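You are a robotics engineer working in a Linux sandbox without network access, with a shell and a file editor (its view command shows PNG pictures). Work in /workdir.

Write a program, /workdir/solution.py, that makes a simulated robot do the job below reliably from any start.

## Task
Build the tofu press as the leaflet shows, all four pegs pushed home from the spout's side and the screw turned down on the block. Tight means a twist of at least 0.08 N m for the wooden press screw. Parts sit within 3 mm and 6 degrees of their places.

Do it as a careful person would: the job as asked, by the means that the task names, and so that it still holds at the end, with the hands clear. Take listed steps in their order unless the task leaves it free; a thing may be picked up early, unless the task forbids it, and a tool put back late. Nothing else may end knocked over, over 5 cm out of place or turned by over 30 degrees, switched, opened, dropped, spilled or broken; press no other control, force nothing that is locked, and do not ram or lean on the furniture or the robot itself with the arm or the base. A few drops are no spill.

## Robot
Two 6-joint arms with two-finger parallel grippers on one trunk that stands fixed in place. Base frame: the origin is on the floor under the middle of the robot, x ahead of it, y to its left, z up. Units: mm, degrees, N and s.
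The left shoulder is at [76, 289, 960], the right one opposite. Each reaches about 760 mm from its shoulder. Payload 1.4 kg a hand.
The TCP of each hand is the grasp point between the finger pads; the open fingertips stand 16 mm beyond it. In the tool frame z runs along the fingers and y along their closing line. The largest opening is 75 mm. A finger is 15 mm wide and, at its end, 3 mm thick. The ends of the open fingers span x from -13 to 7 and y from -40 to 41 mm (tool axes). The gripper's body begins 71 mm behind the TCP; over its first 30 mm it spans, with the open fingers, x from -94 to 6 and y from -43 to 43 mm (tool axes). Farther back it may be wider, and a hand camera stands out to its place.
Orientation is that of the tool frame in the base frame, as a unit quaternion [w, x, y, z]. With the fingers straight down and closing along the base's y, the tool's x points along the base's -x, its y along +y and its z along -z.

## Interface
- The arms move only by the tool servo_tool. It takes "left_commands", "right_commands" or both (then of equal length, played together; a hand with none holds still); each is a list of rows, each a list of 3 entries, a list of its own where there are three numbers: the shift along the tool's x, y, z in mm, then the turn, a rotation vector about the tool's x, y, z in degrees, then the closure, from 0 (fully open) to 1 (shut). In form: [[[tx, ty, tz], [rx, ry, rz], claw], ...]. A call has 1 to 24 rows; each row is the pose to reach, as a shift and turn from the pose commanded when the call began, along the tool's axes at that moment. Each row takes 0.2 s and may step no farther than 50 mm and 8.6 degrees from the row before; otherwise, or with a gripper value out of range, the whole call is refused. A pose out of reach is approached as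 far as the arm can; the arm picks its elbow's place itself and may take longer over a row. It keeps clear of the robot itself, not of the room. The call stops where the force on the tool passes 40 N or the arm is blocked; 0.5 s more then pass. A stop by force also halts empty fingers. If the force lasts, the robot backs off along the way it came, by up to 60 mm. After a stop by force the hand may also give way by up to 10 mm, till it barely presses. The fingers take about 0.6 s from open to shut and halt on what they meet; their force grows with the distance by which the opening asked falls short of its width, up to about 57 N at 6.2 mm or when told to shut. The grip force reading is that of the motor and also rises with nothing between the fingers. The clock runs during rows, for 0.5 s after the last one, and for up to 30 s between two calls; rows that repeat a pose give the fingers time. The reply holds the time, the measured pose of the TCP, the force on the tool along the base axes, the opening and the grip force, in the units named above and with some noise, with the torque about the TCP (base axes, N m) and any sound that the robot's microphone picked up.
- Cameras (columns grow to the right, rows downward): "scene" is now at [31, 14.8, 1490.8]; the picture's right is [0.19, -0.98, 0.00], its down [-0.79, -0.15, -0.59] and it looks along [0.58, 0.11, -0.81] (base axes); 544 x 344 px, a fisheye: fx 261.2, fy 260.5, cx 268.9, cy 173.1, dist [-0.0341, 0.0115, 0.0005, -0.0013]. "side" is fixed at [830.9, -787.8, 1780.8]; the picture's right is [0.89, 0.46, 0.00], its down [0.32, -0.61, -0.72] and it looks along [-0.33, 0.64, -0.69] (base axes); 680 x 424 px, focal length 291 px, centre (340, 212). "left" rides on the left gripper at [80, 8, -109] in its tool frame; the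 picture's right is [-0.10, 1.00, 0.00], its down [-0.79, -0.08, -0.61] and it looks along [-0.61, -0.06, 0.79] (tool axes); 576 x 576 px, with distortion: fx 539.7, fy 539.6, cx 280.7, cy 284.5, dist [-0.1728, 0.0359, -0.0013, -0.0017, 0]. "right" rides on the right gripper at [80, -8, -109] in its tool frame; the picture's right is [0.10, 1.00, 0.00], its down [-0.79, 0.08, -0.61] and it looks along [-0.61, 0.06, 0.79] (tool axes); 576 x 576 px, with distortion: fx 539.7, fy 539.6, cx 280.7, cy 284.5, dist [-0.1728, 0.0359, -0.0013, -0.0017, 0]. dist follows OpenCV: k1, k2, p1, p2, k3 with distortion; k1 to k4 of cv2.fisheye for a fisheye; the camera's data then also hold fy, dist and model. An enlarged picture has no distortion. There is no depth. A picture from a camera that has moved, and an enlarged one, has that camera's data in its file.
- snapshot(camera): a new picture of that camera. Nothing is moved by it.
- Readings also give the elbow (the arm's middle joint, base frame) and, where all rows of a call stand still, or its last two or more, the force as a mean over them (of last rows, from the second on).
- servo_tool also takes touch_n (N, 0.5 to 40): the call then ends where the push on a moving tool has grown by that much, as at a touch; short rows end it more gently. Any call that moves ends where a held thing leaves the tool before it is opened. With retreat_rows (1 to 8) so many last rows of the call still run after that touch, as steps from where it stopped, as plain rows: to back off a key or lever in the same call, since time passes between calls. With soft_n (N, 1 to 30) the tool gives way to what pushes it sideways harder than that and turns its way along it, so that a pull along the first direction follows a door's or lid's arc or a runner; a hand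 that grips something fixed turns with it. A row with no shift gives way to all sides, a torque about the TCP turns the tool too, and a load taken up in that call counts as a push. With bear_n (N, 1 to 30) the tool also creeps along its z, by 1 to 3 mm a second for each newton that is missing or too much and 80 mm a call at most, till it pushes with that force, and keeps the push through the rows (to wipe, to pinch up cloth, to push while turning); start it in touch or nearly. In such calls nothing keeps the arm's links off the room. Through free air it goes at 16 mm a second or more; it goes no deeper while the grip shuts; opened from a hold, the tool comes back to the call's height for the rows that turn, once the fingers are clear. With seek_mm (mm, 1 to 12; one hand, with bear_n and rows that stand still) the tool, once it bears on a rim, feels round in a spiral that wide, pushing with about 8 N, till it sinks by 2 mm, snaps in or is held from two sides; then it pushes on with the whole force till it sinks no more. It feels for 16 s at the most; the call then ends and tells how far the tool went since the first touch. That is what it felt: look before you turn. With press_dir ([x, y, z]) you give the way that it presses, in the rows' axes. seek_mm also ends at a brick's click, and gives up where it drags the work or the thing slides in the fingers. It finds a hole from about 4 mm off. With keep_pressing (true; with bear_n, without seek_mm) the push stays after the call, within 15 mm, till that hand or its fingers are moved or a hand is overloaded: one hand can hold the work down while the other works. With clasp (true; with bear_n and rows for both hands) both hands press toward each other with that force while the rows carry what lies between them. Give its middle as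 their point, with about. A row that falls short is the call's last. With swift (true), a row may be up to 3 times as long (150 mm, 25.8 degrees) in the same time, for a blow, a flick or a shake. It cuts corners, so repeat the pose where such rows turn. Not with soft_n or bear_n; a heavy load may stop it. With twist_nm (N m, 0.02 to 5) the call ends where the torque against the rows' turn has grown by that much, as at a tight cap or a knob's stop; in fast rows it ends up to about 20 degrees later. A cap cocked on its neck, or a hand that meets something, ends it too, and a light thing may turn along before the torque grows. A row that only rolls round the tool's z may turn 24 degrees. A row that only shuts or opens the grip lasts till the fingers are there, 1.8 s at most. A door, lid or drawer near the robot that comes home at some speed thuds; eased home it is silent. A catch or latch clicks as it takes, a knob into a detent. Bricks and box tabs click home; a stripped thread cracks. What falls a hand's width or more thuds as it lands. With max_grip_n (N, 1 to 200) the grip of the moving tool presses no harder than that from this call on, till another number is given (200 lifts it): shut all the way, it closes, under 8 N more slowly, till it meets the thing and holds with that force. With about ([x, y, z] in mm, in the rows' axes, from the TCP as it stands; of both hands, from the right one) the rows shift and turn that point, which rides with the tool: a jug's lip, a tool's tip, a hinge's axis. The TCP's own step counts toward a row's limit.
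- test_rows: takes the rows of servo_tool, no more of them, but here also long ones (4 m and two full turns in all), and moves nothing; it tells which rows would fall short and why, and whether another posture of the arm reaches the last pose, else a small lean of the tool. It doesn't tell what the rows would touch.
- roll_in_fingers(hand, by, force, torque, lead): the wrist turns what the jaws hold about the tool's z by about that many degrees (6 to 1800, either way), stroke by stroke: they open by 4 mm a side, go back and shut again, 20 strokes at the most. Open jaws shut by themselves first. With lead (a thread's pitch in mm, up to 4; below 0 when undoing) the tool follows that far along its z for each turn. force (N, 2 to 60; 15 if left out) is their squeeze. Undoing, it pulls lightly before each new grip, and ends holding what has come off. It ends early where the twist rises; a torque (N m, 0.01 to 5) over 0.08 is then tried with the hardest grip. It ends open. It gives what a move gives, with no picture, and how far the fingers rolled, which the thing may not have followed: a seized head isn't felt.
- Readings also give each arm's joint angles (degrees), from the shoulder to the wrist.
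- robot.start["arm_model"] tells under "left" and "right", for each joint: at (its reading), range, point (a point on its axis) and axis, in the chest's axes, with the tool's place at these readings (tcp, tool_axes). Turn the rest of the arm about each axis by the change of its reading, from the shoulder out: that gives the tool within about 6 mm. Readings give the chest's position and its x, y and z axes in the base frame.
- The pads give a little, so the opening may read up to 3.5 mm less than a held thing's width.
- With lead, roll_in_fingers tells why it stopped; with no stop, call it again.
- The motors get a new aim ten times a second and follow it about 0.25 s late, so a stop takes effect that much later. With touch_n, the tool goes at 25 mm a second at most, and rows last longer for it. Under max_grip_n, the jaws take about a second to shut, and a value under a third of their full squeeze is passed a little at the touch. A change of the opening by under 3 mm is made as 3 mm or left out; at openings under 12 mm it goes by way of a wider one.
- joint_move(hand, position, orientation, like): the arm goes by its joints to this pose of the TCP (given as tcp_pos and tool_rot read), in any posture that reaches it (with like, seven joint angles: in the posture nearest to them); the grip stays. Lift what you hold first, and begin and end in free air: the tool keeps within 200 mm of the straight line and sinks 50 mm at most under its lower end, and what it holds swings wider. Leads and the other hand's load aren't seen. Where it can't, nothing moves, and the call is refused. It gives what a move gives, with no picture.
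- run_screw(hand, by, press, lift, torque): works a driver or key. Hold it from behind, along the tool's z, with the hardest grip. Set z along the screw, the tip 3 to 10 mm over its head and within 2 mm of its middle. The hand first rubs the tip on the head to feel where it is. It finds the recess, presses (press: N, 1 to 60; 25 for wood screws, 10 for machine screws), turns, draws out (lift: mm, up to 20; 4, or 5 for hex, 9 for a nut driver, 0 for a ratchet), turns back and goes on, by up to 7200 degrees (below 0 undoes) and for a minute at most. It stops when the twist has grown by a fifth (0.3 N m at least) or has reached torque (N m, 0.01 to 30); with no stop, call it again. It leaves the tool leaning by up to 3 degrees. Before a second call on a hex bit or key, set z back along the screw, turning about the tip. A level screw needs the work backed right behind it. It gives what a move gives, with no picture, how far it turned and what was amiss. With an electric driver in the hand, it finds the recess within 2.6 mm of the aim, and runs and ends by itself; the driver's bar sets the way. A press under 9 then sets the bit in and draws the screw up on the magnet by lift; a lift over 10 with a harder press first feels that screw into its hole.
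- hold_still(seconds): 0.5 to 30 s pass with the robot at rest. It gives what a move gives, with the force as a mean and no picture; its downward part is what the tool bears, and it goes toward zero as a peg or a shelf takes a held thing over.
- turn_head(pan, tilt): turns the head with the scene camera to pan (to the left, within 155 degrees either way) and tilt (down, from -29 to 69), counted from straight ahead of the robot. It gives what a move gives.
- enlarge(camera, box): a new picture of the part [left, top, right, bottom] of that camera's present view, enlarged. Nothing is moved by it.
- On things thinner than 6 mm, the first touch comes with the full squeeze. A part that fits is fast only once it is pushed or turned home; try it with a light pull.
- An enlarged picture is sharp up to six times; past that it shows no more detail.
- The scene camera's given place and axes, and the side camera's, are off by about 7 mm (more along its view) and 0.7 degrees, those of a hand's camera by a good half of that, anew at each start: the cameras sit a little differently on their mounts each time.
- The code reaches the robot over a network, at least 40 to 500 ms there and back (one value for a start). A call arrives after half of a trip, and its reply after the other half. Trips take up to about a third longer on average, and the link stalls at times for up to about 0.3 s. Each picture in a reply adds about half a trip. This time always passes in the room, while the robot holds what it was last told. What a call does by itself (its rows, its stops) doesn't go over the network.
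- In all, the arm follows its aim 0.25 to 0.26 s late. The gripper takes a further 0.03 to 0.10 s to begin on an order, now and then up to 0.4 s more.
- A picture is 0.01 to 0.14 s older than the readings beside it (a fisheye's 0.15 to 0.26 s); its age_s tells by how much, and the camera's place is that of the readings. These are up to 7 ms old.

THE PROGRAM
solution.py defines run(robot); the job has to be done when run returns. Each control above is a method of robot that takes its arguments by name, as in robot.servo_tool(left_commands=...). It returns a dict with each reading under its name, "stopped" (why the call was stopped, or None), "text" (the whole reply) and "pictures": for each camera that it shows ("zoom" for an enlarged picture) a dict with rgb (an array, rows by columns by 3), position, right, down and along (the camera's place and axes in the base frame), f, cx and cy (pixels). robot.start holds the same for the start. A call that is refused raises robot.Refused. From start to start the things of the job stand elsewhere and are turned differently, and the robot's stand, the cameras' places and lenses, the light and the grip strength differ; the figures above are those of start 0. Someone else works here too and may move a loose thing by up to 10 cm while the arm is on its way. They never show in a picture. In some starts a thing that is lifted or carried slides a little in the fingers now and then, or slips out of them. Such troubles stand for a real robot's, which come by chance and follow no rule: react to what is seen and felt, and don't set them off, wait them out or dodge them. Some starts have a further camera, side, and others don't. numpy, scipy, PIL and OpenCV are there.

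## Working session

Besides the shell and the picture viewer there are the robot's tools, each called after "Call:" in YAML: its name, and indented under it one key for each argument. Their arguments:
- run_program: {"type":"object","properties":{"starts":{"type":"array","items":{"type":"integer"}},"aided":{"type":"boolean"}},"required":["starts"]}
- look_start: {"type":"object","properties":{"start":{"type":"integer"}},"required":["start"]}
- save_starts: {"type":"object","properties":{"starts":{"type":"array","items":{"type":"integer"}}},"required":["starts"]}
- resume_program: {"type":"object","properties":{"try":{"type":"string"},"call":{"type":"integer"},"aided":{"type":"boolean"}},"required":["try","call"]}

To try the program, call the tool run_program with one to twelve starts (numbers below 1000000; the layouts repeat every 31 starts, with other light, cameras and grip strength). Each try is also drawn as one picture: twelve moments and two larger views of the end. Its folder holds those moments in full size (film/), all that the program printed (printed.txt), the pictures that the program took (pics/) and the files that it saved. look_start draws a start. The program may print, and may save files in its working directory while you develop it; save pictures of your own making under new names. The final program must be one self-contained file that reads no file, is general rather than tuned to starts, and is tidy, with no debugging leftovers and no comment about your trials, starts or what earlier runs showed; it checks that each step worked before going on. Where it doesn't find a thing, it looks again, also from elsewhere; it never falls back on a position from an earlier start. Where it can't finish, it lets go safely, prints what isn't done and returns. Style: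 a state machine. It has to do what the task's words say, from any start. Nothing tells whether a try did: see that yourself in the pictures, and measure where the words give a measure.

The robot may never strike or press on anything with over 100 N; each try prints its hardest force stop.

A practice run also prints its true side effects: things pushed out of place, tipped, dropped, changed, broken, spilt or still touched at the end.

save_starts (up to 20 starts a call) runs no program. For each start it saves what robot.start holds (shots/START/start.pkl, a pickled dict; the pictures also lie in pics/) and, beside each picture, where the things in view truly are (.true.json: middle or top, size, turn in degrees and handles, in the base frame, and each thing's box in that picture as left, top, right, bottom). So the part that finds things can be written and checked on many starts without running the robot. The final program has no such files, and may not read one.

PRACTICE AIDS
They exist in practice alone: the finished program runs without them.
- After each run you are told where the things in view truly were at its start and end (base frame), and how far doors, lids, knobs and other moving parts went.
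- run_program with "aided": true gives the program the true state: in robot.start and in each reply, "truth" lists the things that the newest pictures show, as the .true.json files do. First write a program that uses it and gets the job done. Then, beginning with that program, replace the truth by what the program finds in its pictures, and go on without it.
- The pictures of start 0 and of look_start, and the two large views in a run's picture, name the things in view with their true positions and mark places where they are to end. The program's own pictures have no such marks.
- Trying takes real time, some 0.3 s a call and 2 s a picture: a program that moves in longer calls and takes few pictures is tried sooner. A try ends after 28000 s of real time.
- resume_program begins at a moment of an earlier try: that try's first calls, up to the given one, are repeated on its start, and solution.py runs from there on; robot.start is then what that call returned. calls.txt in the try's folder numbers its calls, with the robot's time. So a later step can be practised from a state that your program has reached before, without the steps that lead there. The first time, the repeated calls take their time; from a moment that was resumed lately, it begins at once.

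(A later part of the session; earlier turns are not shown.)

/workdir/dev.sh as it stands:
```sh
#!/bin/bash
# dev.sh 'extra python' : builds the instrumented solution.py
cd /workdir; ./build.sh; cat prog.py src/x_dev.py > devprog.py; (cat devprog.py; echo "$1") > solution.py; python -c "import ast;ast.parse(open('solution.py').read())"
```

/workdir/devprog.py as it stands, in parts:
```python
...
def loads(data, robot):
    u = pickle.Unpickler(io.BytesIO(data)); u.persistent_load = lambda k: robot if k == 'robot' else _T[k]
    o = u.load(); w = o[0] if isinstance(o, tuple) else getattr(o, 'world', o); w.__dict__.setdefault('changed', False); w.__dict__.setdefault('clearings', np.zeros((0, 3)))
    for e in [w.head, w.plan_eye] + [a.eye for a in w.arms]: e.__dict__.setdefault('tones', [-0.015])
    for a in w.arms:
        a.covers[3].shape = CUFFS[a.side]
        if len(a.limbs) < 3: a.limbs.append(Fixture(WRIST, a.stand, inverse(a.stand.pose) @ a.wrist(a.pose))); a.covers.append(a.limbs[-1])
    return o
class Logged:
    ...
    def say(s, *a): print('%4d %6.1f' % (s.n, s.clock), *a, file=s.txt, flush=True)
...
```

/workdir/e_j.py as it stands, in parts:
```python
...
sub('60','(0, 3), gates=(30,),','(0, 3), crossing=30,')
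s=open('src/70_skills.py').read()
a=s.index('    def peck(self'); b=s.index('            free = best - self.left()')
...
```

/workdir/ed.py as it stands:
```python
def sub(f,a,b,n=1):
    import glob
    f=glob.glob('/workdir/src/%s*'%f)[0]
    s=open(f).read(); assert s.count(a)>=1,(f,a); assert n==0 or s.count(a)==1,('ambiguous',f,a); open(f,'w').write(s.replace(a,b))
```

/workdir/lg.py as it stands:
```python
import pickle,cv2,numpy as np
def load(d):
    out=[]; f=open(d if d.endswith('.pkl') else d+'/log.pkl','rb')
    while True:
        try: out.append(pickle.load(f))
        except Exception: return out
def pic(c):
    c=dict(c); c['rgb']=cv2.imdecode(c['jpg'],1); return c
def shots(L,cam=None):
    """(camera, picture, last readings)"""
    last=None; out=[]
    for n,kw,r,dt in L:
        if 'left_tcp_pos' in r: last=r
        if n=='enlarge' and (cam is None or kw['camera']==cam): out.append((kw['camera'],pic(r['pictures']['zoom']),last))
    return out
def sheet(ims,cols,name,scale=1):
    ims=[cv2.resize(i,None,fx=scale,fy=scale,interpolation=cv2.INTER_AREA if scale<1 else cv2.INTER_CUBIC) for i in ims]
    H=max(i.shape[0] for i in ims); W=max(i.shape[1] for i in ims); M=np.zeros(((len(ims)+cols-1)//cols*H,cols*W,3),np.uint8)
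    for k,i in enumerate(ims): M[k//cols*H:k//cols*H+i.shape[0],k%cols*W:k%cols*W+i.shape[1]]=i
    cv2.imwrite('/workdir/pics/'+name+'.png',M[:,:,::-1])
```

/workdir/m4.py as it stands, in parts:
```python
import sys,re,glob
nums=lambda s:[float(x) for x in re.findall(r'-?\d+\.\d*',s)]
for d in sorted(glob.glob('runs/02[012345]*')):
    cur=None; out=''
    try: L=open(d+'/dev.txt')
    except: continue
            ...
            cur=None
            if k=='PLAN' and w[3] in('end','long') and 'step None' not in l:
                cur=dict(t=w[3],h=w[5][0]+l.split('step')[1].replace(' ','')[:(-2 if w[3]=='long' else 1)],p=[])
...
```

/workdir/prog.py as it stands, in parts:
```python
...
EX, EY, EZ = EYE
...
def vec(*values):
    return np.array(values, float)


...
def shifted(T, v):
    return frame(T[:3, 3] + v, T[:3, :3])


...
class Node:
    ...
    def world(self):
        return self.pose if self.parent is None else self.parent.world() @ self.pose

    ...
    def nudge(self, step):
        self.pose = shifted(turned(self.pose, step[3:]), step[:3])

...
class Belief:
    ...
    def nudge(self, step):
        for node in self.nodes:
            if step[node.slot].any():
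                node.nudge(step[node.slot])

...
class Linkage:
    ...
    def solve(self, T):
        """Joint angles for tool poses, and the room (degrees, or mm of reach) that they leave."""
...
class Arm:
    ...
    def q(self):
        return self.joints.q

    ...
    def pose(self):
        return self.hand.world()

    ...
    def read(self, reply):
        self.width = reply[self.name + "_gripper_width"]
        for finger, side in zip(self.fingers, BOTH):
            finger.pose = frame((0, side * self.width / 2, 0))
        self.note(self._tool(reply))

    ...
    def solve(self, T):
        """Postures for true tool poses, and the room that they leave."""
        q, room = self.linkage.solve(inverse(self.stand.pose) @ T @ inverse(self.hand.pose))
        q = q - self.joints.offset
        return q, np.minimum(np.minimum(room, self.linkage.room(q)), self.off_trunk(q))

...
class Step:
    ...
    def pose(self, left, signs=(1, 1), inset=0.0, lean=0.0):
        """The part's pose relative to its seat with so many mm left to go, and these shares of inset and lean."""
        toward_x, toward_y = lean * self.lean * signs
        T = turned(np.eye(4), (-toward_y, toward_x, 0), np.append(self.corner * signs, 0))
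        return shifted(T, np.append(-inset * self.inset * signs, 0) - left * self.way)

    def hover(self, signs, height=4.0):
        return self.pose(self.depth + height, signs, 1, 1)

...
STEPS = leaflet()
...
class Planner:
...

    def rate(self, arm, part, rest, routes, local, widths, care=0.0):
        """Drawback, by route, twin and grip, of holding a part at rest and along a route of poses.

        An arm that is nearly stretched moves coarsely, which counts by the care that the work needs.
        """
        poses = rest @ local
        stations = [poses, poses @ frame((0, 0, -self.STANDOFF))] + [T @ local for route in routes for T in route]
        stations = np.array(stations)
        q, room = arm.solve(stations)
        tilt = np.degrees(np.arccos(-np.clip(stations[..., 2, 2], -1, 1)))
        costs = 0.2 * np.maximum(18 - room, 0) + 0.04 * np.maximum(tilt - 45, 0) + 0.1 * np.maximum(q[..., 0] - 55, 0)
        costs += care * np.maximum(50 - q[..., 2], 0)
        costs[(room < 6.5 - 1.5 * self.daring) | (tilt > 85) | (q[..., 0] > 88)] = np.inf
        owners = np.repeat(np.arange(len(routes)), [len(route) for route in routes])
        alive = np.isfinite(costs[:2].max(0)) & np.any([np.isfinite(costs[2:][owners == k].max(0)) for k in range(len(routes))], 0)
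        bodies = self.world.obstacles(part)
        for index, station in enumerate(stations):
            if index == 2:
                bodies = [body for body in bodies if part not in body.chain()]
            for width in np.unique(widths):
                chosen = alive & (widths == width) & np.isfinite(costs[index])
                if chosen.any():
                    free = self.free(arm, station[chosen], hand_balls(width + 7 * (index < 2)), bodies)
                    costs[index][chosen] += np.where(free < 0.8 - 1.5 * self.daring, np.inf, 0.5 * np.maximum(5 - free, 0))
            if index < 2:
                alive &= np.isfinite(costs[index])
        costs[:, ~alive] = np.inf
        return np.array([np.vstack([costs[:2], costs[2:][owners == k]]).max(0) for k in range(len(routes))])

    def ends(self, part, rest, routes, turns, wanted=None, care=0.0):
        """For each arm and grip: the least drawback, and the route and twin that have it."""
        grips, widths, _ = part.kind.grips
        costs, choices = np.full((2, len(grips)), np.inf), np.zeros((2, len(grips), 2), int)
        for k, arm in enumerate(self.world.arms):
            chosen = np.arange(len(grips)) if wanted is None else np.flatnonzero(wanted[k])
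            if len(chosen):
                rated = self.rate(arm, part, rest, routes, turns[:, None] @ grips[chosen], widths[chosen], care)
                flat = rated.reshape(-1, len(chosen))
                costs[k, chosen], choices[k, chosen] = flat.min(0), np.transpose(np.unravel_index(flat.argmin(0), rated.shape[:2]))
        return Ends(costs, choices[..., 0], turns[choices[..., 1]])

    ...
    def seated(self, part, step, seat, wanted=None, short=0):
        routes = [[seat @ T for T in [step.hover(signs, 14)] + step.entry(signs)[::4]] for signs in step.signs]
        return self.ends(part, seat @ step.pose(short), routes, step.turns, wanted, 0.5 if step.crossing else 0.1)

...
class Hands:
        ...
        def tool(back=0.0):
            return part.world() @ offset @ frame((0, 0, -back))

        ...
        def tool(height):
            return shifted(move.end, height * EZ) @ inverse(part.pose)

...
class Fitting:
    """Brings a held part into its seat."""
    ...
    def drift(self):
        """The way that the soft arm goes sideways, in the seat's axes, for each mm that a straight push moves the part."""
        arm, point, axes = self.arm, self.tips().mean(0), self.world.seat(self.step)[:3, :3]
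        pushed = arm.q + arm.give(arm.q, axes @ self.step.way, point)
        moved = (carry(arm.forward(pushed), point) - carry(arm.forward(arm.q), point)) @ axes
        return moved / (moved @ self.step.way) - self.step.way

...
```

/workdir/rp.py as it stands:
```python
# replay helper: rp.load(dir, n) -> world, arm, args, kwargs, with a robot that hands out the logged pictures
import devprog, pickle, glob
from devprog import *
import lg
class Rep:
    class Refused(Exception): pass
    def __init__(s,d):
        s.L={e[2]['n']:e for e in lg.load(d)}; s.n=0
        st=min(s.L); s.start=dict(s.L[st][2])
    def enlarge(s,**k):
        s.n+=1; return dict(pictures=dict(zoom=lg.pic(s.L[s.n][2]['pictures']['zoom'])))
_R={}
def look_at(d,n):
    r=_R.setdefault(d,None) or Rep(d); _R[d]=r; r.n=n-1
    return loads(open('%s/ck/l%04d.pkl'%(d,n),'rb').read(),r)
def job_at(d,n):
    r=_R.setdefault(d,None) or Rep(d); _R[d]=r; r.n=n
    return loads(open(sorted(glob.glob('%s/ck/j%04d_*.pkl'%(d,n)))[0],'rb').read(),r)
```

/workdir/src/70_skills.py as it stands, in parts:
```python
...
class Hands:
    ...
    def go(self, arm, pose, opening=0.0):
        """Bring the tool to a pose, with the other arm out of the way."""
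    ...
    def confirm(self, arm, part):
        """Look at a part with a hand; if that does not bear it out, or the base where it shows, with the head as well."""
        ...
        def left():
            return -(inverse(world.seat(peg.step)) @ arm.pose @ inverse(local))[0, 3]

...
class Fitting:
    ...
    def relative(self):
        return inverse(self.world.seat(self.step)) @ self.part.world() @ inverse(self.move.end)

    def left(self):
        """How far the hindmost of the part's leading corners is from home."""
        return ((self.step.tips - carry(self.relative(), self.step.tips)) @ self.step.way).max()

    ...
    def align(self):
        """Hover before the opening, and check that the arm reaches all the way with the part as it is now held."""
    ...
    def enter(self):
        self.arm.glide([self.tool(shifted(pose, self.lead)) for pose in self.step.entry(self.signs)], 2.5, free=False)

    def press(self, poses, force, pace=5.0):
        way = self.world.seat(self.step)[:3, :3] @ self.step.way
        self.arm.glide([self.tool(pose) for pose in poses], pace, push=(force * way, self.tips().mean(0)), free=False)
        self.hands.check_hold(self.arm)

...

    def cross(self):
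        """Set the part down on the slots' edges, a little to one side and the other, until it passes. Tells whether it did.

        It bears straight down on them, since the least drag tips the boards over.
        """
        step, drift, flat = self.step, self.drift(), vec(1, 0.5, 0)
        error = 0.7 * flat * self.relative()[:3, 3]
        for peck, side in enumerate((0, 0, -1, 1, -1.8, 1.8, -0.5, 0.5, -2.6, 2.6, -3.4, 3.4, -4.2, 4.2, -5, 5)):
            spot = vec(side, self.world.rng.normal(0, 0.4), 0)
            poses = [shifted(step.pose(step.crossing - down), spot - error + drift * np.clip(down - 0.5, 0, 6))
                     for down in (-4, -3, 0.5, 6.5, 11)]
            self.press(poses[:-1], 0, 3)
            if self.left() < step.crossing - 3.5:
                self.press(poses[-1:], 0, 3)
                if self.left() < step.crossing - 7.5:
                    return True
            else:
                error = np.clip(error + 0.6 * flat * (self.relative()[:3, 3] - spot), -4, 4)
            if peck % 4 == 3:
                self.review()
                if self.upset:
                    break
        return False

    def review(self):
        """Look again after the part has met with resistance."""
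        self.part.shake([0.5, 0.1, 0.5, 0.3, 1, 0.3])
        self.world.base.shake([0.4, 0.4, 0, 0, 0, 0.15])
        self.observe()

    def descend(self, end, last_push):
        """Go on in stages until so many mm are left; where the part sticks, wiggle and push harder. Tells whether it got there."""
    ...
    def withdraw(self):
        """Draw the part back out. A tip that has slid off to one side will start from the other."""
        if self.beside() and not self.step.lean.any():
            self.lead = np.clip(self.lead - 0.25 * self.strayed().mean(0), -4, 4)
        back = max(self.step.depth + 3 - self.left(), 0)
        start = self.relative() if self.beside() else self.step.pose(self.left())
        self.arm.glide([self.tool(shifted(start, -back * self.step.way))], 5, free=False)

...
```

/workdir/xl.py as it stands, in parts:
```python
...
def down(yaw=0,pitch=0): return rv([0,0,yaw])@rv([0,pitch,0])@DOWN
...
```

```bash
cd /workdir; cat > m5.py <<'E'
from rp import *
import sys,re,glob
nums=lambda s:[float(x) for x in re.findall(r'-?\d+\.\d*',s)]
class R0:
    class Refused(Exception): pass
rows=[]
for d in sorted(glob.glob('runs/02[0345]*')):
    cur=None
    for l in open(d+'/dev.txt'):
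        w=l.split()
        if len(w)<3 or not w[0].isdigit(): continue
        k=w[2]
        if k in('PLAN','RECOVER') or k=='SEATED':
            if cur and cur['p']:
                P=cur['p']; i=next((i for i,p in enumerate(P) if p[2]<37.5),0)
                n=sum(1 for p in P[i+1:] if 25.9<p[2]<40)
                try:
                    job=loads(open('%s/ck/j%04d_fit.pkl'%(d,cur['fit']),'rb').read(),R0)
                    f=Fitting(job.hands,job.move,job.step); T=f.tool(job.step.pose(30)); q=f.arm.solve(T)[0]; f.arm.joints.q=q; f.arm.joints.nudge(0)
                    dr=f.drift(); rows.append((dr[0],dr[1],d[5:],job.move.arm.name[0],STEPS.index(job.step),n,k=='SEATED',np.degrees(np.arccos(-T[2,2])),T[0,2],q[0],q[2],job.move.cost))
                except Exception as e: pass
            cur=None
            if k=='PLAN' and w[3]=='end' and 'step None' not in l: cur=dict(p=[])
        elif cur and k=='FIT': cur['fit']=int(w[0])
        elif cur and k=='PRESS': cur['p'].append(nums(l.split('rel')[1])[:6])
for r in sorted(rows): print('%5.2f %5.2f %s %s%d n%-2d %d tilt %2.0f zx %4.1f q0 %3.0f q2 %3.0f c %.1f'%r)
E
python3 m5.py | sed 's/start//' | pr -2 -t -w 150
```

```text
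-1.28 -0.34 020_80 r2 n0  1 tilt 40 zx	0.6 q0	14 q2 126 c 0.2		   -0.57  0.40 024_124 l3 n0  1 tilt 20 zx  0.3 q0  39 q2  56 c 1.5
-1.17 -0.32 025_142 r2 n0  1 tilt 20 zx	 0.3 q0	 13 q2 100 c 0.2	   -0.57  0.40 023_24 l2 n0  1 tilt 39 zx  0.6 q0  50 q2  44 c 0.8
-1.16 -0.29 025_142 r2 n51 0 tilt 46 zx	 0.7 q0	 16 q2 130 c 1.9	   -0.57  0.32 025_164 l3 n0  1 tilt 20 zx  0.3 q0  35 q2  56 c 1.5
-1.12 -0.31 020_80 r2 n55 0 tilt 49 zx	0.8 q0	16 q2 138 c 1.9		   -0.57  0.44 020_76 l2 n1  1 tilt 40 zx  0.6 q0  52 q2  43 c 1.1
-1.06 -0.23 024_130 r2 n1  1 tilt 50 zx	 0.8 q0	 16 q2 133 c 1.9	   -0.57  0.51 020_78 l2 n1  1 tilt 40 zx  0.6 q0  52 q2  48 c 1.3
-1.03 -0.34 023_25 r2 n41 1 tilt 50 zx	0.8 q0	24 q2 132 c 4.2		   -0.57  0.51 020_79 l2 n0  1 tilt 40 zx  0.6 q0  53 q2  49 c 1.3
-1.02 -0.24 020_68 r2 n53 0 tilt 51 zx	0.8 q0	16 q2 131 c 2.0		   -0.56  0.40 024_132 l2 n0  1 tilt 20 zx  0.3 q0  37 q2  48 c 0.2
-1.01 -0.37 023_22 r2 n17 1 tilt 50 zx	0.8 q0	24 q2 129 c 2.2		   -0.56  0.46 025_143 l2 n0  1 tilt 40 zx  0.6 q0  52 q2  52 c 2.3
-0.88  0.45 025_139 l3 n17 1 tilt 20 zx	 0.3 q0	 28 q2	81 c 0.2	   -0.56  0.51 025_137 l2 n1  1 tilt 50 zx  0.8 q0  54 q2  61 c 2.8
-0.88  0.44 023_29 l3 n4  0 tilt 19 zx	0.3 q0	28 q2  87 c 0.2		   -0.56  0.47 025_138 l2 n0  1 tilt 50 zx  0.8 q0  53 q2  60 c 1.2
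-0.87  0.33 024_127 l3 n1  1 tilt 30 zx	 0.5 q0	 28 q2	93 c 0.2	   -0.55  0.33 023_29 l3 n0  1 tilt 10 zx  0.2 q0  27 q2  72 c 0.2
-0.85  0.31 024_127 l3 n12 0 tilt 30 zx	 0.5 q0	 28 q2	86 c 3.0	   -0.54  0.50 025_137 l2 n0  1 tilt 49 zx  0.8 q0  53 q2  58 c 1.1
-0.83  0.57 020_63 l3 n0  1 tilt 40 zx	0.6 q0	42 q2  97 c 0.2		   -0.54  0.48 020_63 l2 n2  1 tilt 40 zx  0.6 q0  54 q2  44 c 2.4
-0.81  0.33 024_132 l3 n3  1 tilt 19 zx	 0.3 q0	 22 q2	81 c 0.2	   -0.54  0.46 023_28 l2 n0  1 tilt 40 zx  0.6 q0  52 q2  43 c 2.3
-0.73  0.54 023_20 l2 n0  1 tilt 30 zx	0.5 q0	46 q2  66 c 0.2		   -0.54  0.54 025_140 l2 n0  1 tilt 50 zx  0.8 q0  52 q2  59 c 2.5
-0.72  0.54 024_131 l2 n0  1 tilt 30 zx	 0.5 q0	 44 q2	62 c 0.2	   -0.53  0.44 024_125 l2 n1  1 tilt 40 zx  0.6 q0  54 q2  34 c 4.5
-0.70  0.36 023_20 l3 n0  1 tilt 10 zx	0.2 q0	28 q2  74 c 0.2		   -0.53  0.39 020_72 l3 n0  1 tilt 20 zx  0.3 q0  36 q2  60 c 0.2
-0.70  0.52 023_29 l2 n17 1 tilt 30 zx	0.5 q0	45 q2  67 c 0.2		   -0.53  0.40 023_21 l3 n0  1 tilt 20 zx  0.3 q0  36 q2  51 c 1.2
-0.69  0.39 024_126 l3 n0  1 tilt 30 zx	 0.5 q0	 39 q2	65 c 0.2	   -0.52  0.38 025_164 l2 n0  1 tilt 50 zx  0.8 q0  51 q2  46 c 8.0
-0.69  0.53 025_139 l2 n0  1 tilt 30 zx	 0.5 q0	 44 q2	60 c 0.2	   -0.52  0.38 024_134 l3 n0  1 tilt 20 zx  0.3 q0  34 q2  56 c 0.2
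-0.69  0.61 025_135 l3 n0  1 tilt 20 zx	 0.3 q0	 39 q2	68 c 0.2	   -0.51  0.38 020_71 l2 n7  0 tilt 40 zx  0.6 q0  52 q2  38 c 3.0
-0.68  0.42 020_76 l3 n0  1 tilt 20 zx	0.3 q0	36 q2  66 c 0.2		   -0.51 -0.15 020_68 r2 n0  1 tilt 10 zx  0.2 q0  11 q2  77 c 0.2
-0.68  0.41 024_128 l3 n0  1 tilt  9 zx	 0.2 q0	 24 q2	71 c 0.2	   -0.51  0.41 023_110 l3 n0  1 tilt 11 zx  0.2 q0  35 q2  56 c 0.2
-0.68  0.50 023_23 l3 n0  1 tilt 20 zx	0.3 q0	40 q2  60 c 0.2		   -0.51  0.40 020_63 l3 n3  0 tilt 15 zx  0.2 q0  37 q2  59 c 0.2
-0.67  0.47 023_22 l3 n1  1 tilt 30 zx	0.5 q0	39 q2  66 c 0.2		   -0.51  0.42 020_62 l2 n0  1 tilt 50 zx  0.8 q0  55 q2  48 c 3.0
-0.67  0.56 020_73 l3 n0  1 tilt 20 zx	0.3 q0	40 q2  60 c 0.2		   -0.51  0.42 020_71 l2 n1  1 tilt 49 zx  0.8 q0  53 q2  53 c 0.8
-0.67  0.54 020_66 l2 n0  1 tilt 20 zx	0.3 q0	41 q2  58 c 0.2		   -0.51  0.37 023_26 l2 n3  1 tilt 40 zx  0.6 q0  50 q2  44 c 2.5
-0.67  0.46 025_137 l3 n68 0 tilt 17 zx	 0.3 q0	 36 q2	62 c 0.3	   -0.50  0.48 023_23 l2 n0  1 tilt 50 zx  0.8 q0  58 q2  46 c 3.5
-0.66  0.39 024_30 l3 n0  1 tilt 20 zx	0.3 q0	41 q2  54 c 0.5		   -0.50  0.41 025_154 l2 n0  1 tilt 50 zx  0.8 q0  57 q2  51 c 2.6
-0.66  0.38 025_155 l3 n2  1 tilt 19 zx	 0.3 q0	 38 q2	59 c 1.7	   -0.50  0.40 025_154 l2 n34 0 tilt 50 zx  0.8 q0  56 q2  48 c 3.3
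-0.66  0.44 020_74 l2 n0  1 tilt 30 zx	0.5 q0	43 q2  66 c 0.2		   -0.50  0.44 020_72 l2 n2  1 tilt 50 zx  0.8 q0  52 q2  48 c 3.0
-0.64  0.51 020_68 l3 n0  1 tilt 40 zx	0.6 q0	45 q2  67 c 0.2		   -0.50  0.51 023_27 l2 n0  1 tilt 50 zx  0.8 q0  52 q2  45 c 3.5
-0.64  0.42 025_143 l3 n0  1 tilt 20 zx	 0.3 q0	 36 q2	70 c 0.2	   -0.49  0.42 020_79 l3 n2  1 tilt 11 zx  0.2 q0  35 q2  56 c 0.2
-0.64  0.55 024_128 l2 n0  1 tilt 20 zx	 0.3 q0	 40 q2	52 c 0.2	   -0.49  0.42 024_124 l2 n0  1 tilt 50 zx  0.8 q0  57 q2  45 c 3.7
-0.64  0.48 024_125 l3 n0  1 tilt 20 zx	 0.3 q0	 37 q2	63 c 0.2	   -0.49  0.35 024_133 l2 n1  0 tilt 50 zx  0.8 q0  53 q2  36 c 3.2
-0.63  0.45 023_28 l3 n3  1 tilt 20 zx	0.3 q0	36 q2  67 c 0.2		   -0.49  0.39 023_30 l2 n1  0 tilt 54 zx  0.8 q0  56 q2  28 c 3.5
-0.63  0.48 024_129 l3 n0  1 tilt 20 zx	 0.3 q0	 41 q2	60 c 0.2	   -0.49  0.33 023_26 l3 n0  1 tilt 20 zx  0.3 q0  34 q2  68 c 0.2
-0.62  0.56 025_142 l3 n0  1 tilt 30 zx	 0.5 q0	 45 q2	60 c 0.2	   -0.48  0.50 020_73 l2 n1  1 tilt 50 zx  0.8 q0  58 q2  44 c 4.1
-0.62  0.35 023_24 l3 n2  1 tilt 20 zx	0.3 q0	34 q2  62 c 0.8		   -0.48  0.52 025_135 l2 n0  1 tilt 50 zx  0.8 q0  57 q2  48 c 5.7
-0.62  0.35 024_131 l3 n0  1 tilt  9 zx	 0.2 q0	 26 q2	68 c 0.2	   -0.48  0.43 025_155 l2 n0  1 tilt 59 zx  0.9 q0  55 q2  58 c 3.2
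-0.62  0.55 020_80 l3 n2  1 tilt 31 zx	0.5 q0	46 q2  59 c 0.2		   -0.48  0.43 024_134 l2 n1  1 tilt 50 zx  0.8 q0  50 q2  43 c 4.1
-0.62  0.39 025_154 l3 n2  1 tilt 20 zx	 0.3 q0	 39 q2	62 c 0.2	   -0.48  0.44 024_129 l2 n3  1 tilt 50 zx  0.8 q0  58 q2  41 c 2.6
-0.61  0.45 025_136 l2 n0  1 tilt 30 zx	 0.5 q0	 42 q2	59 c 0.2	   -0.46  0.41 024_126 l2 n0  1 tilt 60 zx  0.9 q0  56 q2  53 c 3.3
-0.61  0.40 025_138 l3 n16 1 tilt 17 zx	 0.3 q0	 35 q2	60 c 0.2	   -0.45  0.45 020_78 l3 n0  1 tilt 10 zx  0.2 q0  33 q2  54 c 0.2
-0.60  0.36 024_127 l2 n0  1 tilt 30 zx	 0.5 q0	 43 q2	58 c 0.2	   -0.44  0.40 024_30 l2 n0  1 tilt 59 zx  0.9 q0  57 q2  46 c 3.5
-0.59  0.52 024_130 l3 n0  1 tilt 30 zx	 0.5 q0	 44 q2	56 c 0.2	   -0.43  0.45 025_140 l3 n0  1 tilt 10 zx  0.2 q0  34 q2  56 c 0.2
-0.59  0.46 023_25 l3 n0  1 tilt 20 zx	0.3 q0	40 q2  52 c 0.2		   -0.43  0.42 023_21 l2 n0  1 tilt 60 zx  0.9 q0  54 q2  47 c 2.1
-0.59  0.39 020_62 l3 n1  1 tilt 20 zx	0.3 q0	38 q2  57 c 1.4		   -0.42  0.28 025_136 l3 n0  1 tilt 11 zx  0.2 q0  25 q2  65 c 0.2
-0.58  0.51 023_110 l2 n2  1 tilt 40 zx	 0.6 q0	 53 q2	49 c 1.2	   -0.41  0.27 020_74 l3 n0  1 tilt 10 zx  0.2 q0  25 q2  66 c 0.2
-0.57  0.51 023_27 l3 n1  1 tilt 20 zx	0.3 q0	36 q2  60 c 0.9
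```

```bash
cd /workdir; python3 - <<'E'
from ed import sub
s=open('src/70_skills.py').read()
a=s.index('    def cross(self):'); b=s.index('    def review(self):')
s=s[:a]+'''    def cross(self):
        """Set the part down on the slots' edges, a little to one side and the other, until it passes. Tells whether it did.

        It bears straight down on them and sways only along the boards, since the least drag across tips them over.
        """
        step, drift, flat = self.step, np.clip(self.drift(), -0.65, 0.65), vec(1, 0.5, 0)
        error = 0.7 * flat * self.relative()[:3, 3]

        def pose(down, sway=0):
            return shifted(step.pose(step.crossing - down), vec(side, sway, 0) - error + drift * np.clip(down - 0.5, 0, 6))

        for peck, side in enumerate((0, 0, -1, 1, -2, 2, -3, 3)):
            self.press([pose(down) for down in (-4, -3, 0.5, 6.5)], 0, 3)
            miss = flat * (self.relative()[:3, 3] - side * EX)
            if self.left() >= step.crossing - 3.5:
                self.press([pose(5, 4), pose(5, -4), pose(6.5)], 0, 2.5)
            if self.left() < step.crossing - 3.5:
                self.press([pose(11)], 0, 3)
                if self.left() < step.crossing - 7.5:
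                    return True
            error = np.clip(error + 0.6 * miss, -4, 4)
            if peck % 2:
                self.review()
                if self.upset:
                    break
        return False

'''+s[b:]
open('src/70_skills.py','w').write(s)
sub('60','local, widths, care=0.0):','local, widths, step=None):')
sub('60','''        An arm that is nearly stretched moves coarsely, which counts by the care that the work needs.
''','''        For a step's fine work, an arm that is nearly stretched moves too coarsely; where slots are to cross,
        a folded one with a slanted hand slides too far aside when it bears down.
''')
sub('60','''        costs += care * np.maximum(50 - q[..., 2], 0)
''','''        if step:
            stretched, folded = np.maximum(50 - q[..., 2], 0), np.maximum(q[..., 2] - 65, 0)
            costs += 0.5 * stretched + 0.004 * folded * np.maximum(tilt - 10, 0) if step.crossing else 0.1 * stretched
''')
sub('60','turns, wanted=None, care=0.0):','turns, wanted=None, step=None):')
sub('60','widths[chosen], care)','widths[chosen], step)')
sub('60','step.turns, wanted, 0.5 if step.crossing else 0.1)','step.turns, wanted, step)')
E
cat > src/e8.py <<'E'
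RESUME = '/workdir/runs/025_start142/ck/j0138_fit.pkl'
def _frun(self):
    r = self.world.robot
    self.hands.go(self.arm, self.tool(self.step.hover(self.signs, 14)))
    self.hands.confirm(self.arm, self.part)
    while r.clock < 480:
        self.align(); self.enter(); n = r.n
        ok = self.descend(self.step.crossing + 5, 0) and self.cross()
        r.say('X', ok, r.n - n, self.upset)
        self.withdraw()
    raise KeyboardInterrupt
Fitting.run = _frun
_run = run
def run(robot):
    try: _run(robot)
    except KeyboardInterrupt: pass
E
./dev.sh "$(cat src/e8.py)"; cat ft.sh
```

```text
#!/bin/bash
./build.sh; export OMP_NUM_THREADS=1; timeout -s INT 1100 python -u fake.py ${1:-$(seq 0 2 30)} > o1.txt 2>&1 & timeout -s INT 1100 python -u fake.py ${2:-$(seq 1 2 29)} >o2.txt 2>&1; wait
cat o1.txt o2.txt | awk '/cost +[0-6]\./ && !/(peg|board).*ASIDE/ {next} /RAKE right upright|Not done: screw not tight|^stroke|^cpu/ {next} {print}' | cut -c1-150
```

Call:
resume_program:
  try: "025_start142"
  call: 138

```text
start 142: the program ran to its end; ended at 500 s after 153 calls; force stops 0; side effects: tofu end is still touched; picture: runs/027_start142/film.png
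truly, at the start (base frame, mm): tofu press base middle [510.0, -140.0, 771.0], turned -89.0 degrees; long side board middle [612.0, 186.0, 781.0], turned -87.0 degrees; long side board middle [557.0, 183.0, 781.0], turned -87.0 degrees; short end board middle [500.0, 226.0, 777.0], turned -87.0 degrees; short end board middle [445.0, 223.0, 777.0], turned -87.0 degrees; slatted drain grate middle [363.0, -438.0, 755.0], turned -90.0 degrees; press lid middle [466.0, -437.0, 776.0], turned -90.0 degrees; round pressure block middle [476.0, 97.0, 760.0], turned -87.0 degrees; press upright middle [611.0, -438.0, 757.0], turned 0.0 degrees; press upright middle [549.0, -438.0, 757.0], turned 0.0 degrees; cross beam middle [477.0, -569.0, 758.0], turned 0.0 degrees; locking peg middle [363.0, 277.0, 755.0], turned -87.0 degrees; locking peg middle [365.0, 233.0, 755.0], turned -87.0 degrees; locking peg middle [366.0, 189.0, 755.0], turned -87.0 degrees; locking peg middle [368.0, 145.0, 755.0], turned -87.0 degrees; wooden press screw middle [351.0, -269.0, 749.0], turned -1.0 degrees
truly, at the end (base frame, mm): tofu press base middle [457.0, -132.0, 771.0], turned -88.0 degrees; long side board middle [430.0, -133.0, 795.0], turned -88.0 degrees; long side board middle [515.0, -130.0, 795.0], turned -88.0 degrees; short end board middle [500.0, 226.0, 777.0], turned -87.0 degrees; short end board middle [471.0, -202.0, 859.0], turned -178.0 degrees; slatted drain grate middle [363.0, -438.0, 755.0], turned -90.0 degrees; press lid middle [466.0, -437.0, 776.0], turned -90.0 degrees; round pressure block middle [476.0, 97.0, 760.0], turned -87.0 degrees; press upright middle [611.0, -438.0, 757.0], turned 0.0 degrees; press upright middle [549.0, -438.0, 757.0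], turned 0.0 degrees; cross beam middle [477.0, -569.0, 758.0], turned 0.0 degrees; locking peg middle [363.0, 277.0, 755.0], turned -87.0 degrees; locking peg middle [365.0, 233.0, 755.0], turned -87.0 degrees; locking peg middle [367.0, 189.0, 755.0], turned -87.0 degrees; locking peg middle [368.0, 145.0, 755.0], turned -87.0 degrees; wooden press screw middle [347.0, -650.0, 749.0], turned -69.0 degrees
```

```bash
cd /workdir; grep " X \|PRESS\|OBSERVE\|look head\|ENTER" runs/027_start142/dev.txt | sed 's/tips.*//; s/  */ /g' | cut -c1-75 | pr -2 -t -w 156
```

```text
 144 269.7 look head 0.2s right:89 base:80 lid:49 long:74 long:80 end:72 |     223 384.5 look head 0.2s right:86 base:82 long:75 long:78 end:62 |
 144 269.7 OBSERVE rel [ 0.2 3.3 65.1] [11.9 1. -0.1]			       223 384.5 OBSERVE rel [ 1.2 -0.1 31.3] [-0.2 -2.6 0.1]
 145 274.6 ENTER rel [-0.3 0. 51.7] [0.3 0.1 0.1]			       224 388.1 PRESS rel [ 4.4 -0.3 30. ] [ 0.8 -1.7 0. ]
 146 275.9 PRESS rel [-0.6 1.3 40.6] [-0.1 0.2 0.2]			       225 391.0 PRESS rel [ 3.6 1.6 30.1] [ 0.5 -2. 0. ]
 147 277.2 PRESS rel [-0.3 -1.3 32.2] [-0. 0.2 -0.2]			       226 393.8 PRESS rel [ 1.6 -0. 30.4] [ 0.5 -1.8 0. ]
 149 277.2 look head 0.2s right:86 base:82 long:75 long:81 end:73 |	       227 396.7 PRESS rel [ 1.7 1.2 30.5] [ 0.5 -2.1 -0.4]
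 149 277.2 OBSERVE rel [-0.8 0.6 33.5] [-0.2 0.7 -0.1]			       229 396.7 look head 0.2s right:86 base:75 long:75 long!23 end:76 |
 150 280.4 PRESS rel [-1.4 -1.8 22.3] [ 0.3 -0.2 -0. ]			       229 396.7 OBSERVE rel [ 0.7 -0.4 31.1] [ 0.5 -1.1 -0.6]
 151 281.7 PRESS rel [-1.7 -0.1 18.6] [ 0.2 -0.3 0.1]			       229 396.7 X False 10 True
 151 281.7 X True 6 False						       233 401.9 look head 1.0s right:89 base:76 lid:69 long:71 long!22 end:81 |
 155 286.2 look head 0.2s right:90 base:81 lid:53 long:64 long:80 end:75 |     233 401.9 OBSERVE rel [-0.9 2.6 60.9] [11.6 1.3 0.2]
 155 286.2 OBSERVE rel [ 0.4 4.6 68. ] [11.8 -0.2 0.1]			       235 408.6 ENTER rel [ 0.9 -0.5 52.8] [ 0.1 -0. -0.2]
 157 292.1 ENTER rel [-0.9 0.5 50.9] [0.6 0.3 0.2]			       236 409.9 PRESS rel [-0.1 0.3 42.9] [-0.3 -0. 0.3]
 158 293.4 PRESS rel [-1.8 0.5 38.9] [-0.1 0.3 0.4]			       237 411.2 PRESS rel [-1.4 -0.9 31. ] [ 0.3 0.6 -0.2]
 159 294.7 PRESS rel [-1.8 -0.4 31.2] [-0.1 0.7 0. ]			       239 411.2 look head 0.3s right:85 base:75 long:76 long!21 end:80 |
 161 294.7 look head 0.1s right:86 base:75 long:69 long:56 end:79 |	       239 411.2 OBSERVE rel [-2.6 -0. 33. ] [ 0.3 1. -0.2]
 161 294.7 OBSERVE rel [-2. -1.1 32.8] [-0.3 1. -0.2]			       240 414.8 PRESS rel [ 4.6 -0.6 27.7] [ 0.5 -1.1 0.1]
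 162 297.9 PRESS rel [-1.3 -1.4 23.1] [ 0. -0.1 0.2]			       241 417.5 PRESS rel [ 2.7 1.1 27.9] [ 0.4 -1.2 0.2]
 163 299.1 PRESS rel [-2.2 0.7 18.3] [ 0.2 -0.1 -0.1]			       242 420.2 PRESS rel [ 3.5 -0.3 27.8] [ 0.6 -1.4 -0.2]
 163 299.1 X True 6 False						       243 422.9 PRESS rel [ 1.9 1. 28.2] [ 0.4 -1.4 0. ]
 167 303.7 look head 0.2s right:89 base:82 lid:58 long:72 long:64 end:77 |     245 422.9 look head 0.2s right:85 base:75 long:75 long!21 end:88 |
 167 303.7 OBSERVE rel [ 0.3 2.5 67.8] [11.5 -0.3 -0.1]			       245 422.9 OBSERVE rel [ 1.7 -0.6 29.8] [ 0.2 -1.4 -0.3]
 169 309.6 ENTER rel [-1.2 0.3 50.4] [0.5 0.2 0.2]			       245 422.9 X False 10 True
 170 310.8 PRESS rel [-2.2 0.8 37.9] [0.2 0.4 0.3]			       249 428.1 look head 0.4s right:88 base:75 lid:62 long:73 long!23 end:80 |
 171 311.9 PRESS rel [-2.3 -0.2 31. ] [ 0.2 0.6 -0.2]			       249 428.1 OBSERVE rel [ 0.4 2.7 67.2] [11.5 -0.1 -0.2]
 173 311.9 look head 0.1s right:85 base:81 long:75 long:79 end:75 |	       250 433.4 ENTER rel [-0. 0.2 51.2] [0.4 0.2 0.3]
 173 311.9 OBSERVE rel [-2.5 -0.6 32.2] [ 0.1 0.7 -0.2]			       251 434.7 PRESS rel [-1.3 1.4 38.5] [ 0.1 0.4 -0.1]
 174 315.2 PRESS rel [-2.4 -1.2 20.5] [0.3 0.1 0.3]			       252 435.8 PRESS rel [-1.4 -1.8 29.7] [-0.1 0.4 -0.1]
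 175 316.2 PRESS rel [-2.7 0.8 17.3] [ 0.2 -0. 0.1]			       254 435.8 look head 0.3s right:84 base:75 long:76 long!23 end:82 |
 175 316.2 X True 6 False						       254 435.8 OBSERVE rel [-1.8 -0.9 30.7] [-0.2 0.5 0. ]
 179 321.0 look head 0.2s right:89 base:80 lid:51 long:74 long:78 end:77 |     255 439.4 PRESS rel [ 5.2 0.1 27.6] [ 0.8 -1.5 -0.2]
 179 321.0 OBSERVE rel [-2.2 1.9 64.4] [11.4 0.4 -0.1]			       256 442.1 PRESS rel [ 3.2 1.7 27.8] [ 0.6 -1.4 0. ]
 182 327.8 ENTER rel [-0.1 0.4 51.4] [0.5 0.2 0.2]			       257 444.8 PRESS rel [ 2.3 -0.4 28.2] [ 0.5 -1.5 0.2]
 183 329.1 PRESS rel [-1.3 1.3 40.5] [-0.1 0.2 0.2]			       258 447.5 PRESS rel [ 0.9 1.6 28.7] [ 0.5 -1.6 -0.2]
 184 330.4 PRESS rel [-1.1 -1.2 31.8] [ 0.1 0.3 -0. ]			       260 447.5 look head 0.3s right:85 base:73 long:73 long!23 end:86 |
 186 330.4 look head 0.2s right:87 base:81 long:75 long:82 end:79 |	       260 447.5 OBSERVE rel [ 0.9 -0.5 30.2] [ 0.4 -1.6 -0.4]
 186 330.4 OBSERVE rel [-1.5 -0.4 33.3] [-0. 0.4 -0.1]			       260 447.5 X False 10 True
 187 333.5 PRESS rel [-0.7 -1. 23.2] [ 0.4 -0.3 0.1]			       264 452.7 look head 0.3s right:89 base:75 lid:59 long:70 long!22 end:80 |
 188 334.8 PRESS rel [-1.4 1.2 18.4] [ 0.5 -0.2 0.4]			       264 452.7 OBSERVE rel [-1.2 2.3 64.3] [11.6 0.2 0. ]
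 188 334.8 X True 6 False						       265 457.6 ENTER rel [ 0.2 0.5 51.9] [0.1 0.2 0.1]
 192 339.4 look head 0.2s right:90 base:80 lid:55 long:70 long:80 end:78 |     266 458.9 PRESS rel [-0.8 1.4 41.6] [-0.2 0.3 0.1]
 192 339.4 OBSERVE rel [ 1.7 3.2 67.7] [11.8 -0.4 -0.2]			       267 460.2 PRESS rel [-1.1 -0.4 30.7] [0.1 0.5 0. ]
 195 346.3 ENTER rel [-0.6 0.3 51.2] [0.2 0.1 0.1]			       269 460.2 look head 0.3s right:85 base:76 long:74 long!20 end:82 |
 196 347.6 PRESS rel [-1.9 0.7 40.2] [-0. 0.2 0.2]			       269 460.2 OBSERVE rel [-1.8 0.2 31.6] [0. 0.7 0.1]
 197 348.9 PRESS rel [-1.4 -1.9 31.6] [-0.1 0.2 -0.4]			       270 463.8 PRESS rel [ 5.8 -0.5 27.7] [ 0.7 -1.7 0.1]
 199 348.9 look head 0.2s right:86 base:81 long:72 long:83 end:79 |	       271 466.5 PRESS rel [ 2.9 1.2 27.9] [ 0.8 -1.3 0.1]
 199 348.9 OBSERVE rel [-1.8 -0.9 32.7] [-0.1 0.4 -0.2]			       272 469.2 PRESS rel [ 2.7 -0.1 28.3] [ 0.5 -1.6 0.2]
 200 352.3 PRESS rel [-0.8 -0.6 21.8] [ 0.2 -0.1 0.2]			       273 472.1 PRESS rel [ 0.7 2.7 28.3] [ 0.8 -1.3 0.3]
 201 353.6 PRESS rel [-1.9 1.6 17.9] [ 0.3 -0.2 0.1]			       275 472.1 look head 0.2s right:85 base:75 long:75 long!22 end:85 |
 201 353.6 X True 6 False						       275 472.1 OBSERVE rel [ 0.9 0.8 30.1] [ 0.7 -1.4 -0.1]
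 205 358.3 look head 0.2s right:89 base:81 lid:54 long:71 long:80 end:79 |     275 472.1 X False 10 True
 205 358.3 OBSERVE rel [-0. 1.3 65. ] [11.5 -0.1 -0.4]			       279 477.3 look head 0.3s right:90 base:75 lid:60 long:73 long!19 end:81 |
 207 364.2 ENTER rel [-0.5 1.8 51. ] [0.4 0.3 0.1]			       279 477.3 OBSERVE rel [ 0.2 3. 65.6] [11.7 -0.1 -0. ]
 208 365.5 PRESS rel [-1.2 -0.7 39.2] [-0.2 0.3 0.1]			       280 482.2 ENTER rel [ 0.1 0.8 52.2] [0.3 0. 0.1]
 209 366.8 PRESS rel [-1.7 0.9 31.6] [-0.1 0.3 -0.2]			       281 483.5 PRESS rel [-1.4 0.8 39. ] [-0.2 0.3 0.2]
 211 366.8 look head 0.2s right:85 base:80 uprig:97 long:73 long:83 end:79     282 484.8 PRESS rel [-1.3 -0.5 29.9] [ 0.4 0.4 -0.1]
 211 366.8 OBSERVE rel [-1.4 -1. 33.1] [-0.2 0.4 -0.4]			       284 484.8 look head 0.2s right:85 base:75 long:75 long!22 end:81 |
 212 370.0 PRESS rel [-2.5 -1.3 21.9] [0.2 0.2 0.2]			       284 484.8 OBSERVE rel [-1.8 -0. 31. ] [ 0.3 0.6 -0. ]
 213 371.1 PRESS rel [-3. 1. 17.7] [0.2 0.1 0.2]			       285 488.2 PRESS rel [ 5.2 -0.2 27.6] [ 0.8 -1.4 0.3]
 213 371.1 X True 6 False						       286 490.9 PRESS rel [ 4.3 1.1 27.8] [ 0.7 -1.6 -0.1]
 217 375.9 look head 0.2s right:89 base:83 lid:54 long:73 long:70 end:77 |     287 493.6 PRESS rel [ 2.2 -0.2 28.2] [ 0.6 -1.3 0.2]
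 217 375.9 OBSERVE rel [-2.2 3. 65.9] [11.6 0.4 0. ]			       288 496.3 PRESS rel [ 1.4 1.6 28.4] [ 0.5 -1.6 0.1]
 219 381.8 ENTER rel [-0. -0.5 51.7] [ 0.1 0.1 -0.1]			       290 496.3 look head 0.3s right:86 base:74 long:76 long!22 end:88 |
 220 383.1 PRESS rel [-2.3 1. 40.1] [-0.3 0.4 0.1]			       290 496.3 OBSERVE rel [ 1.4 -0.1 30. ] [ 0.3 -1.5 -0.3]
 221 384.5 PRESS rel [-0.9 -1. 31.4] [-0.2 0.2 -0.1]			       290 496.3 X False 10 True
```

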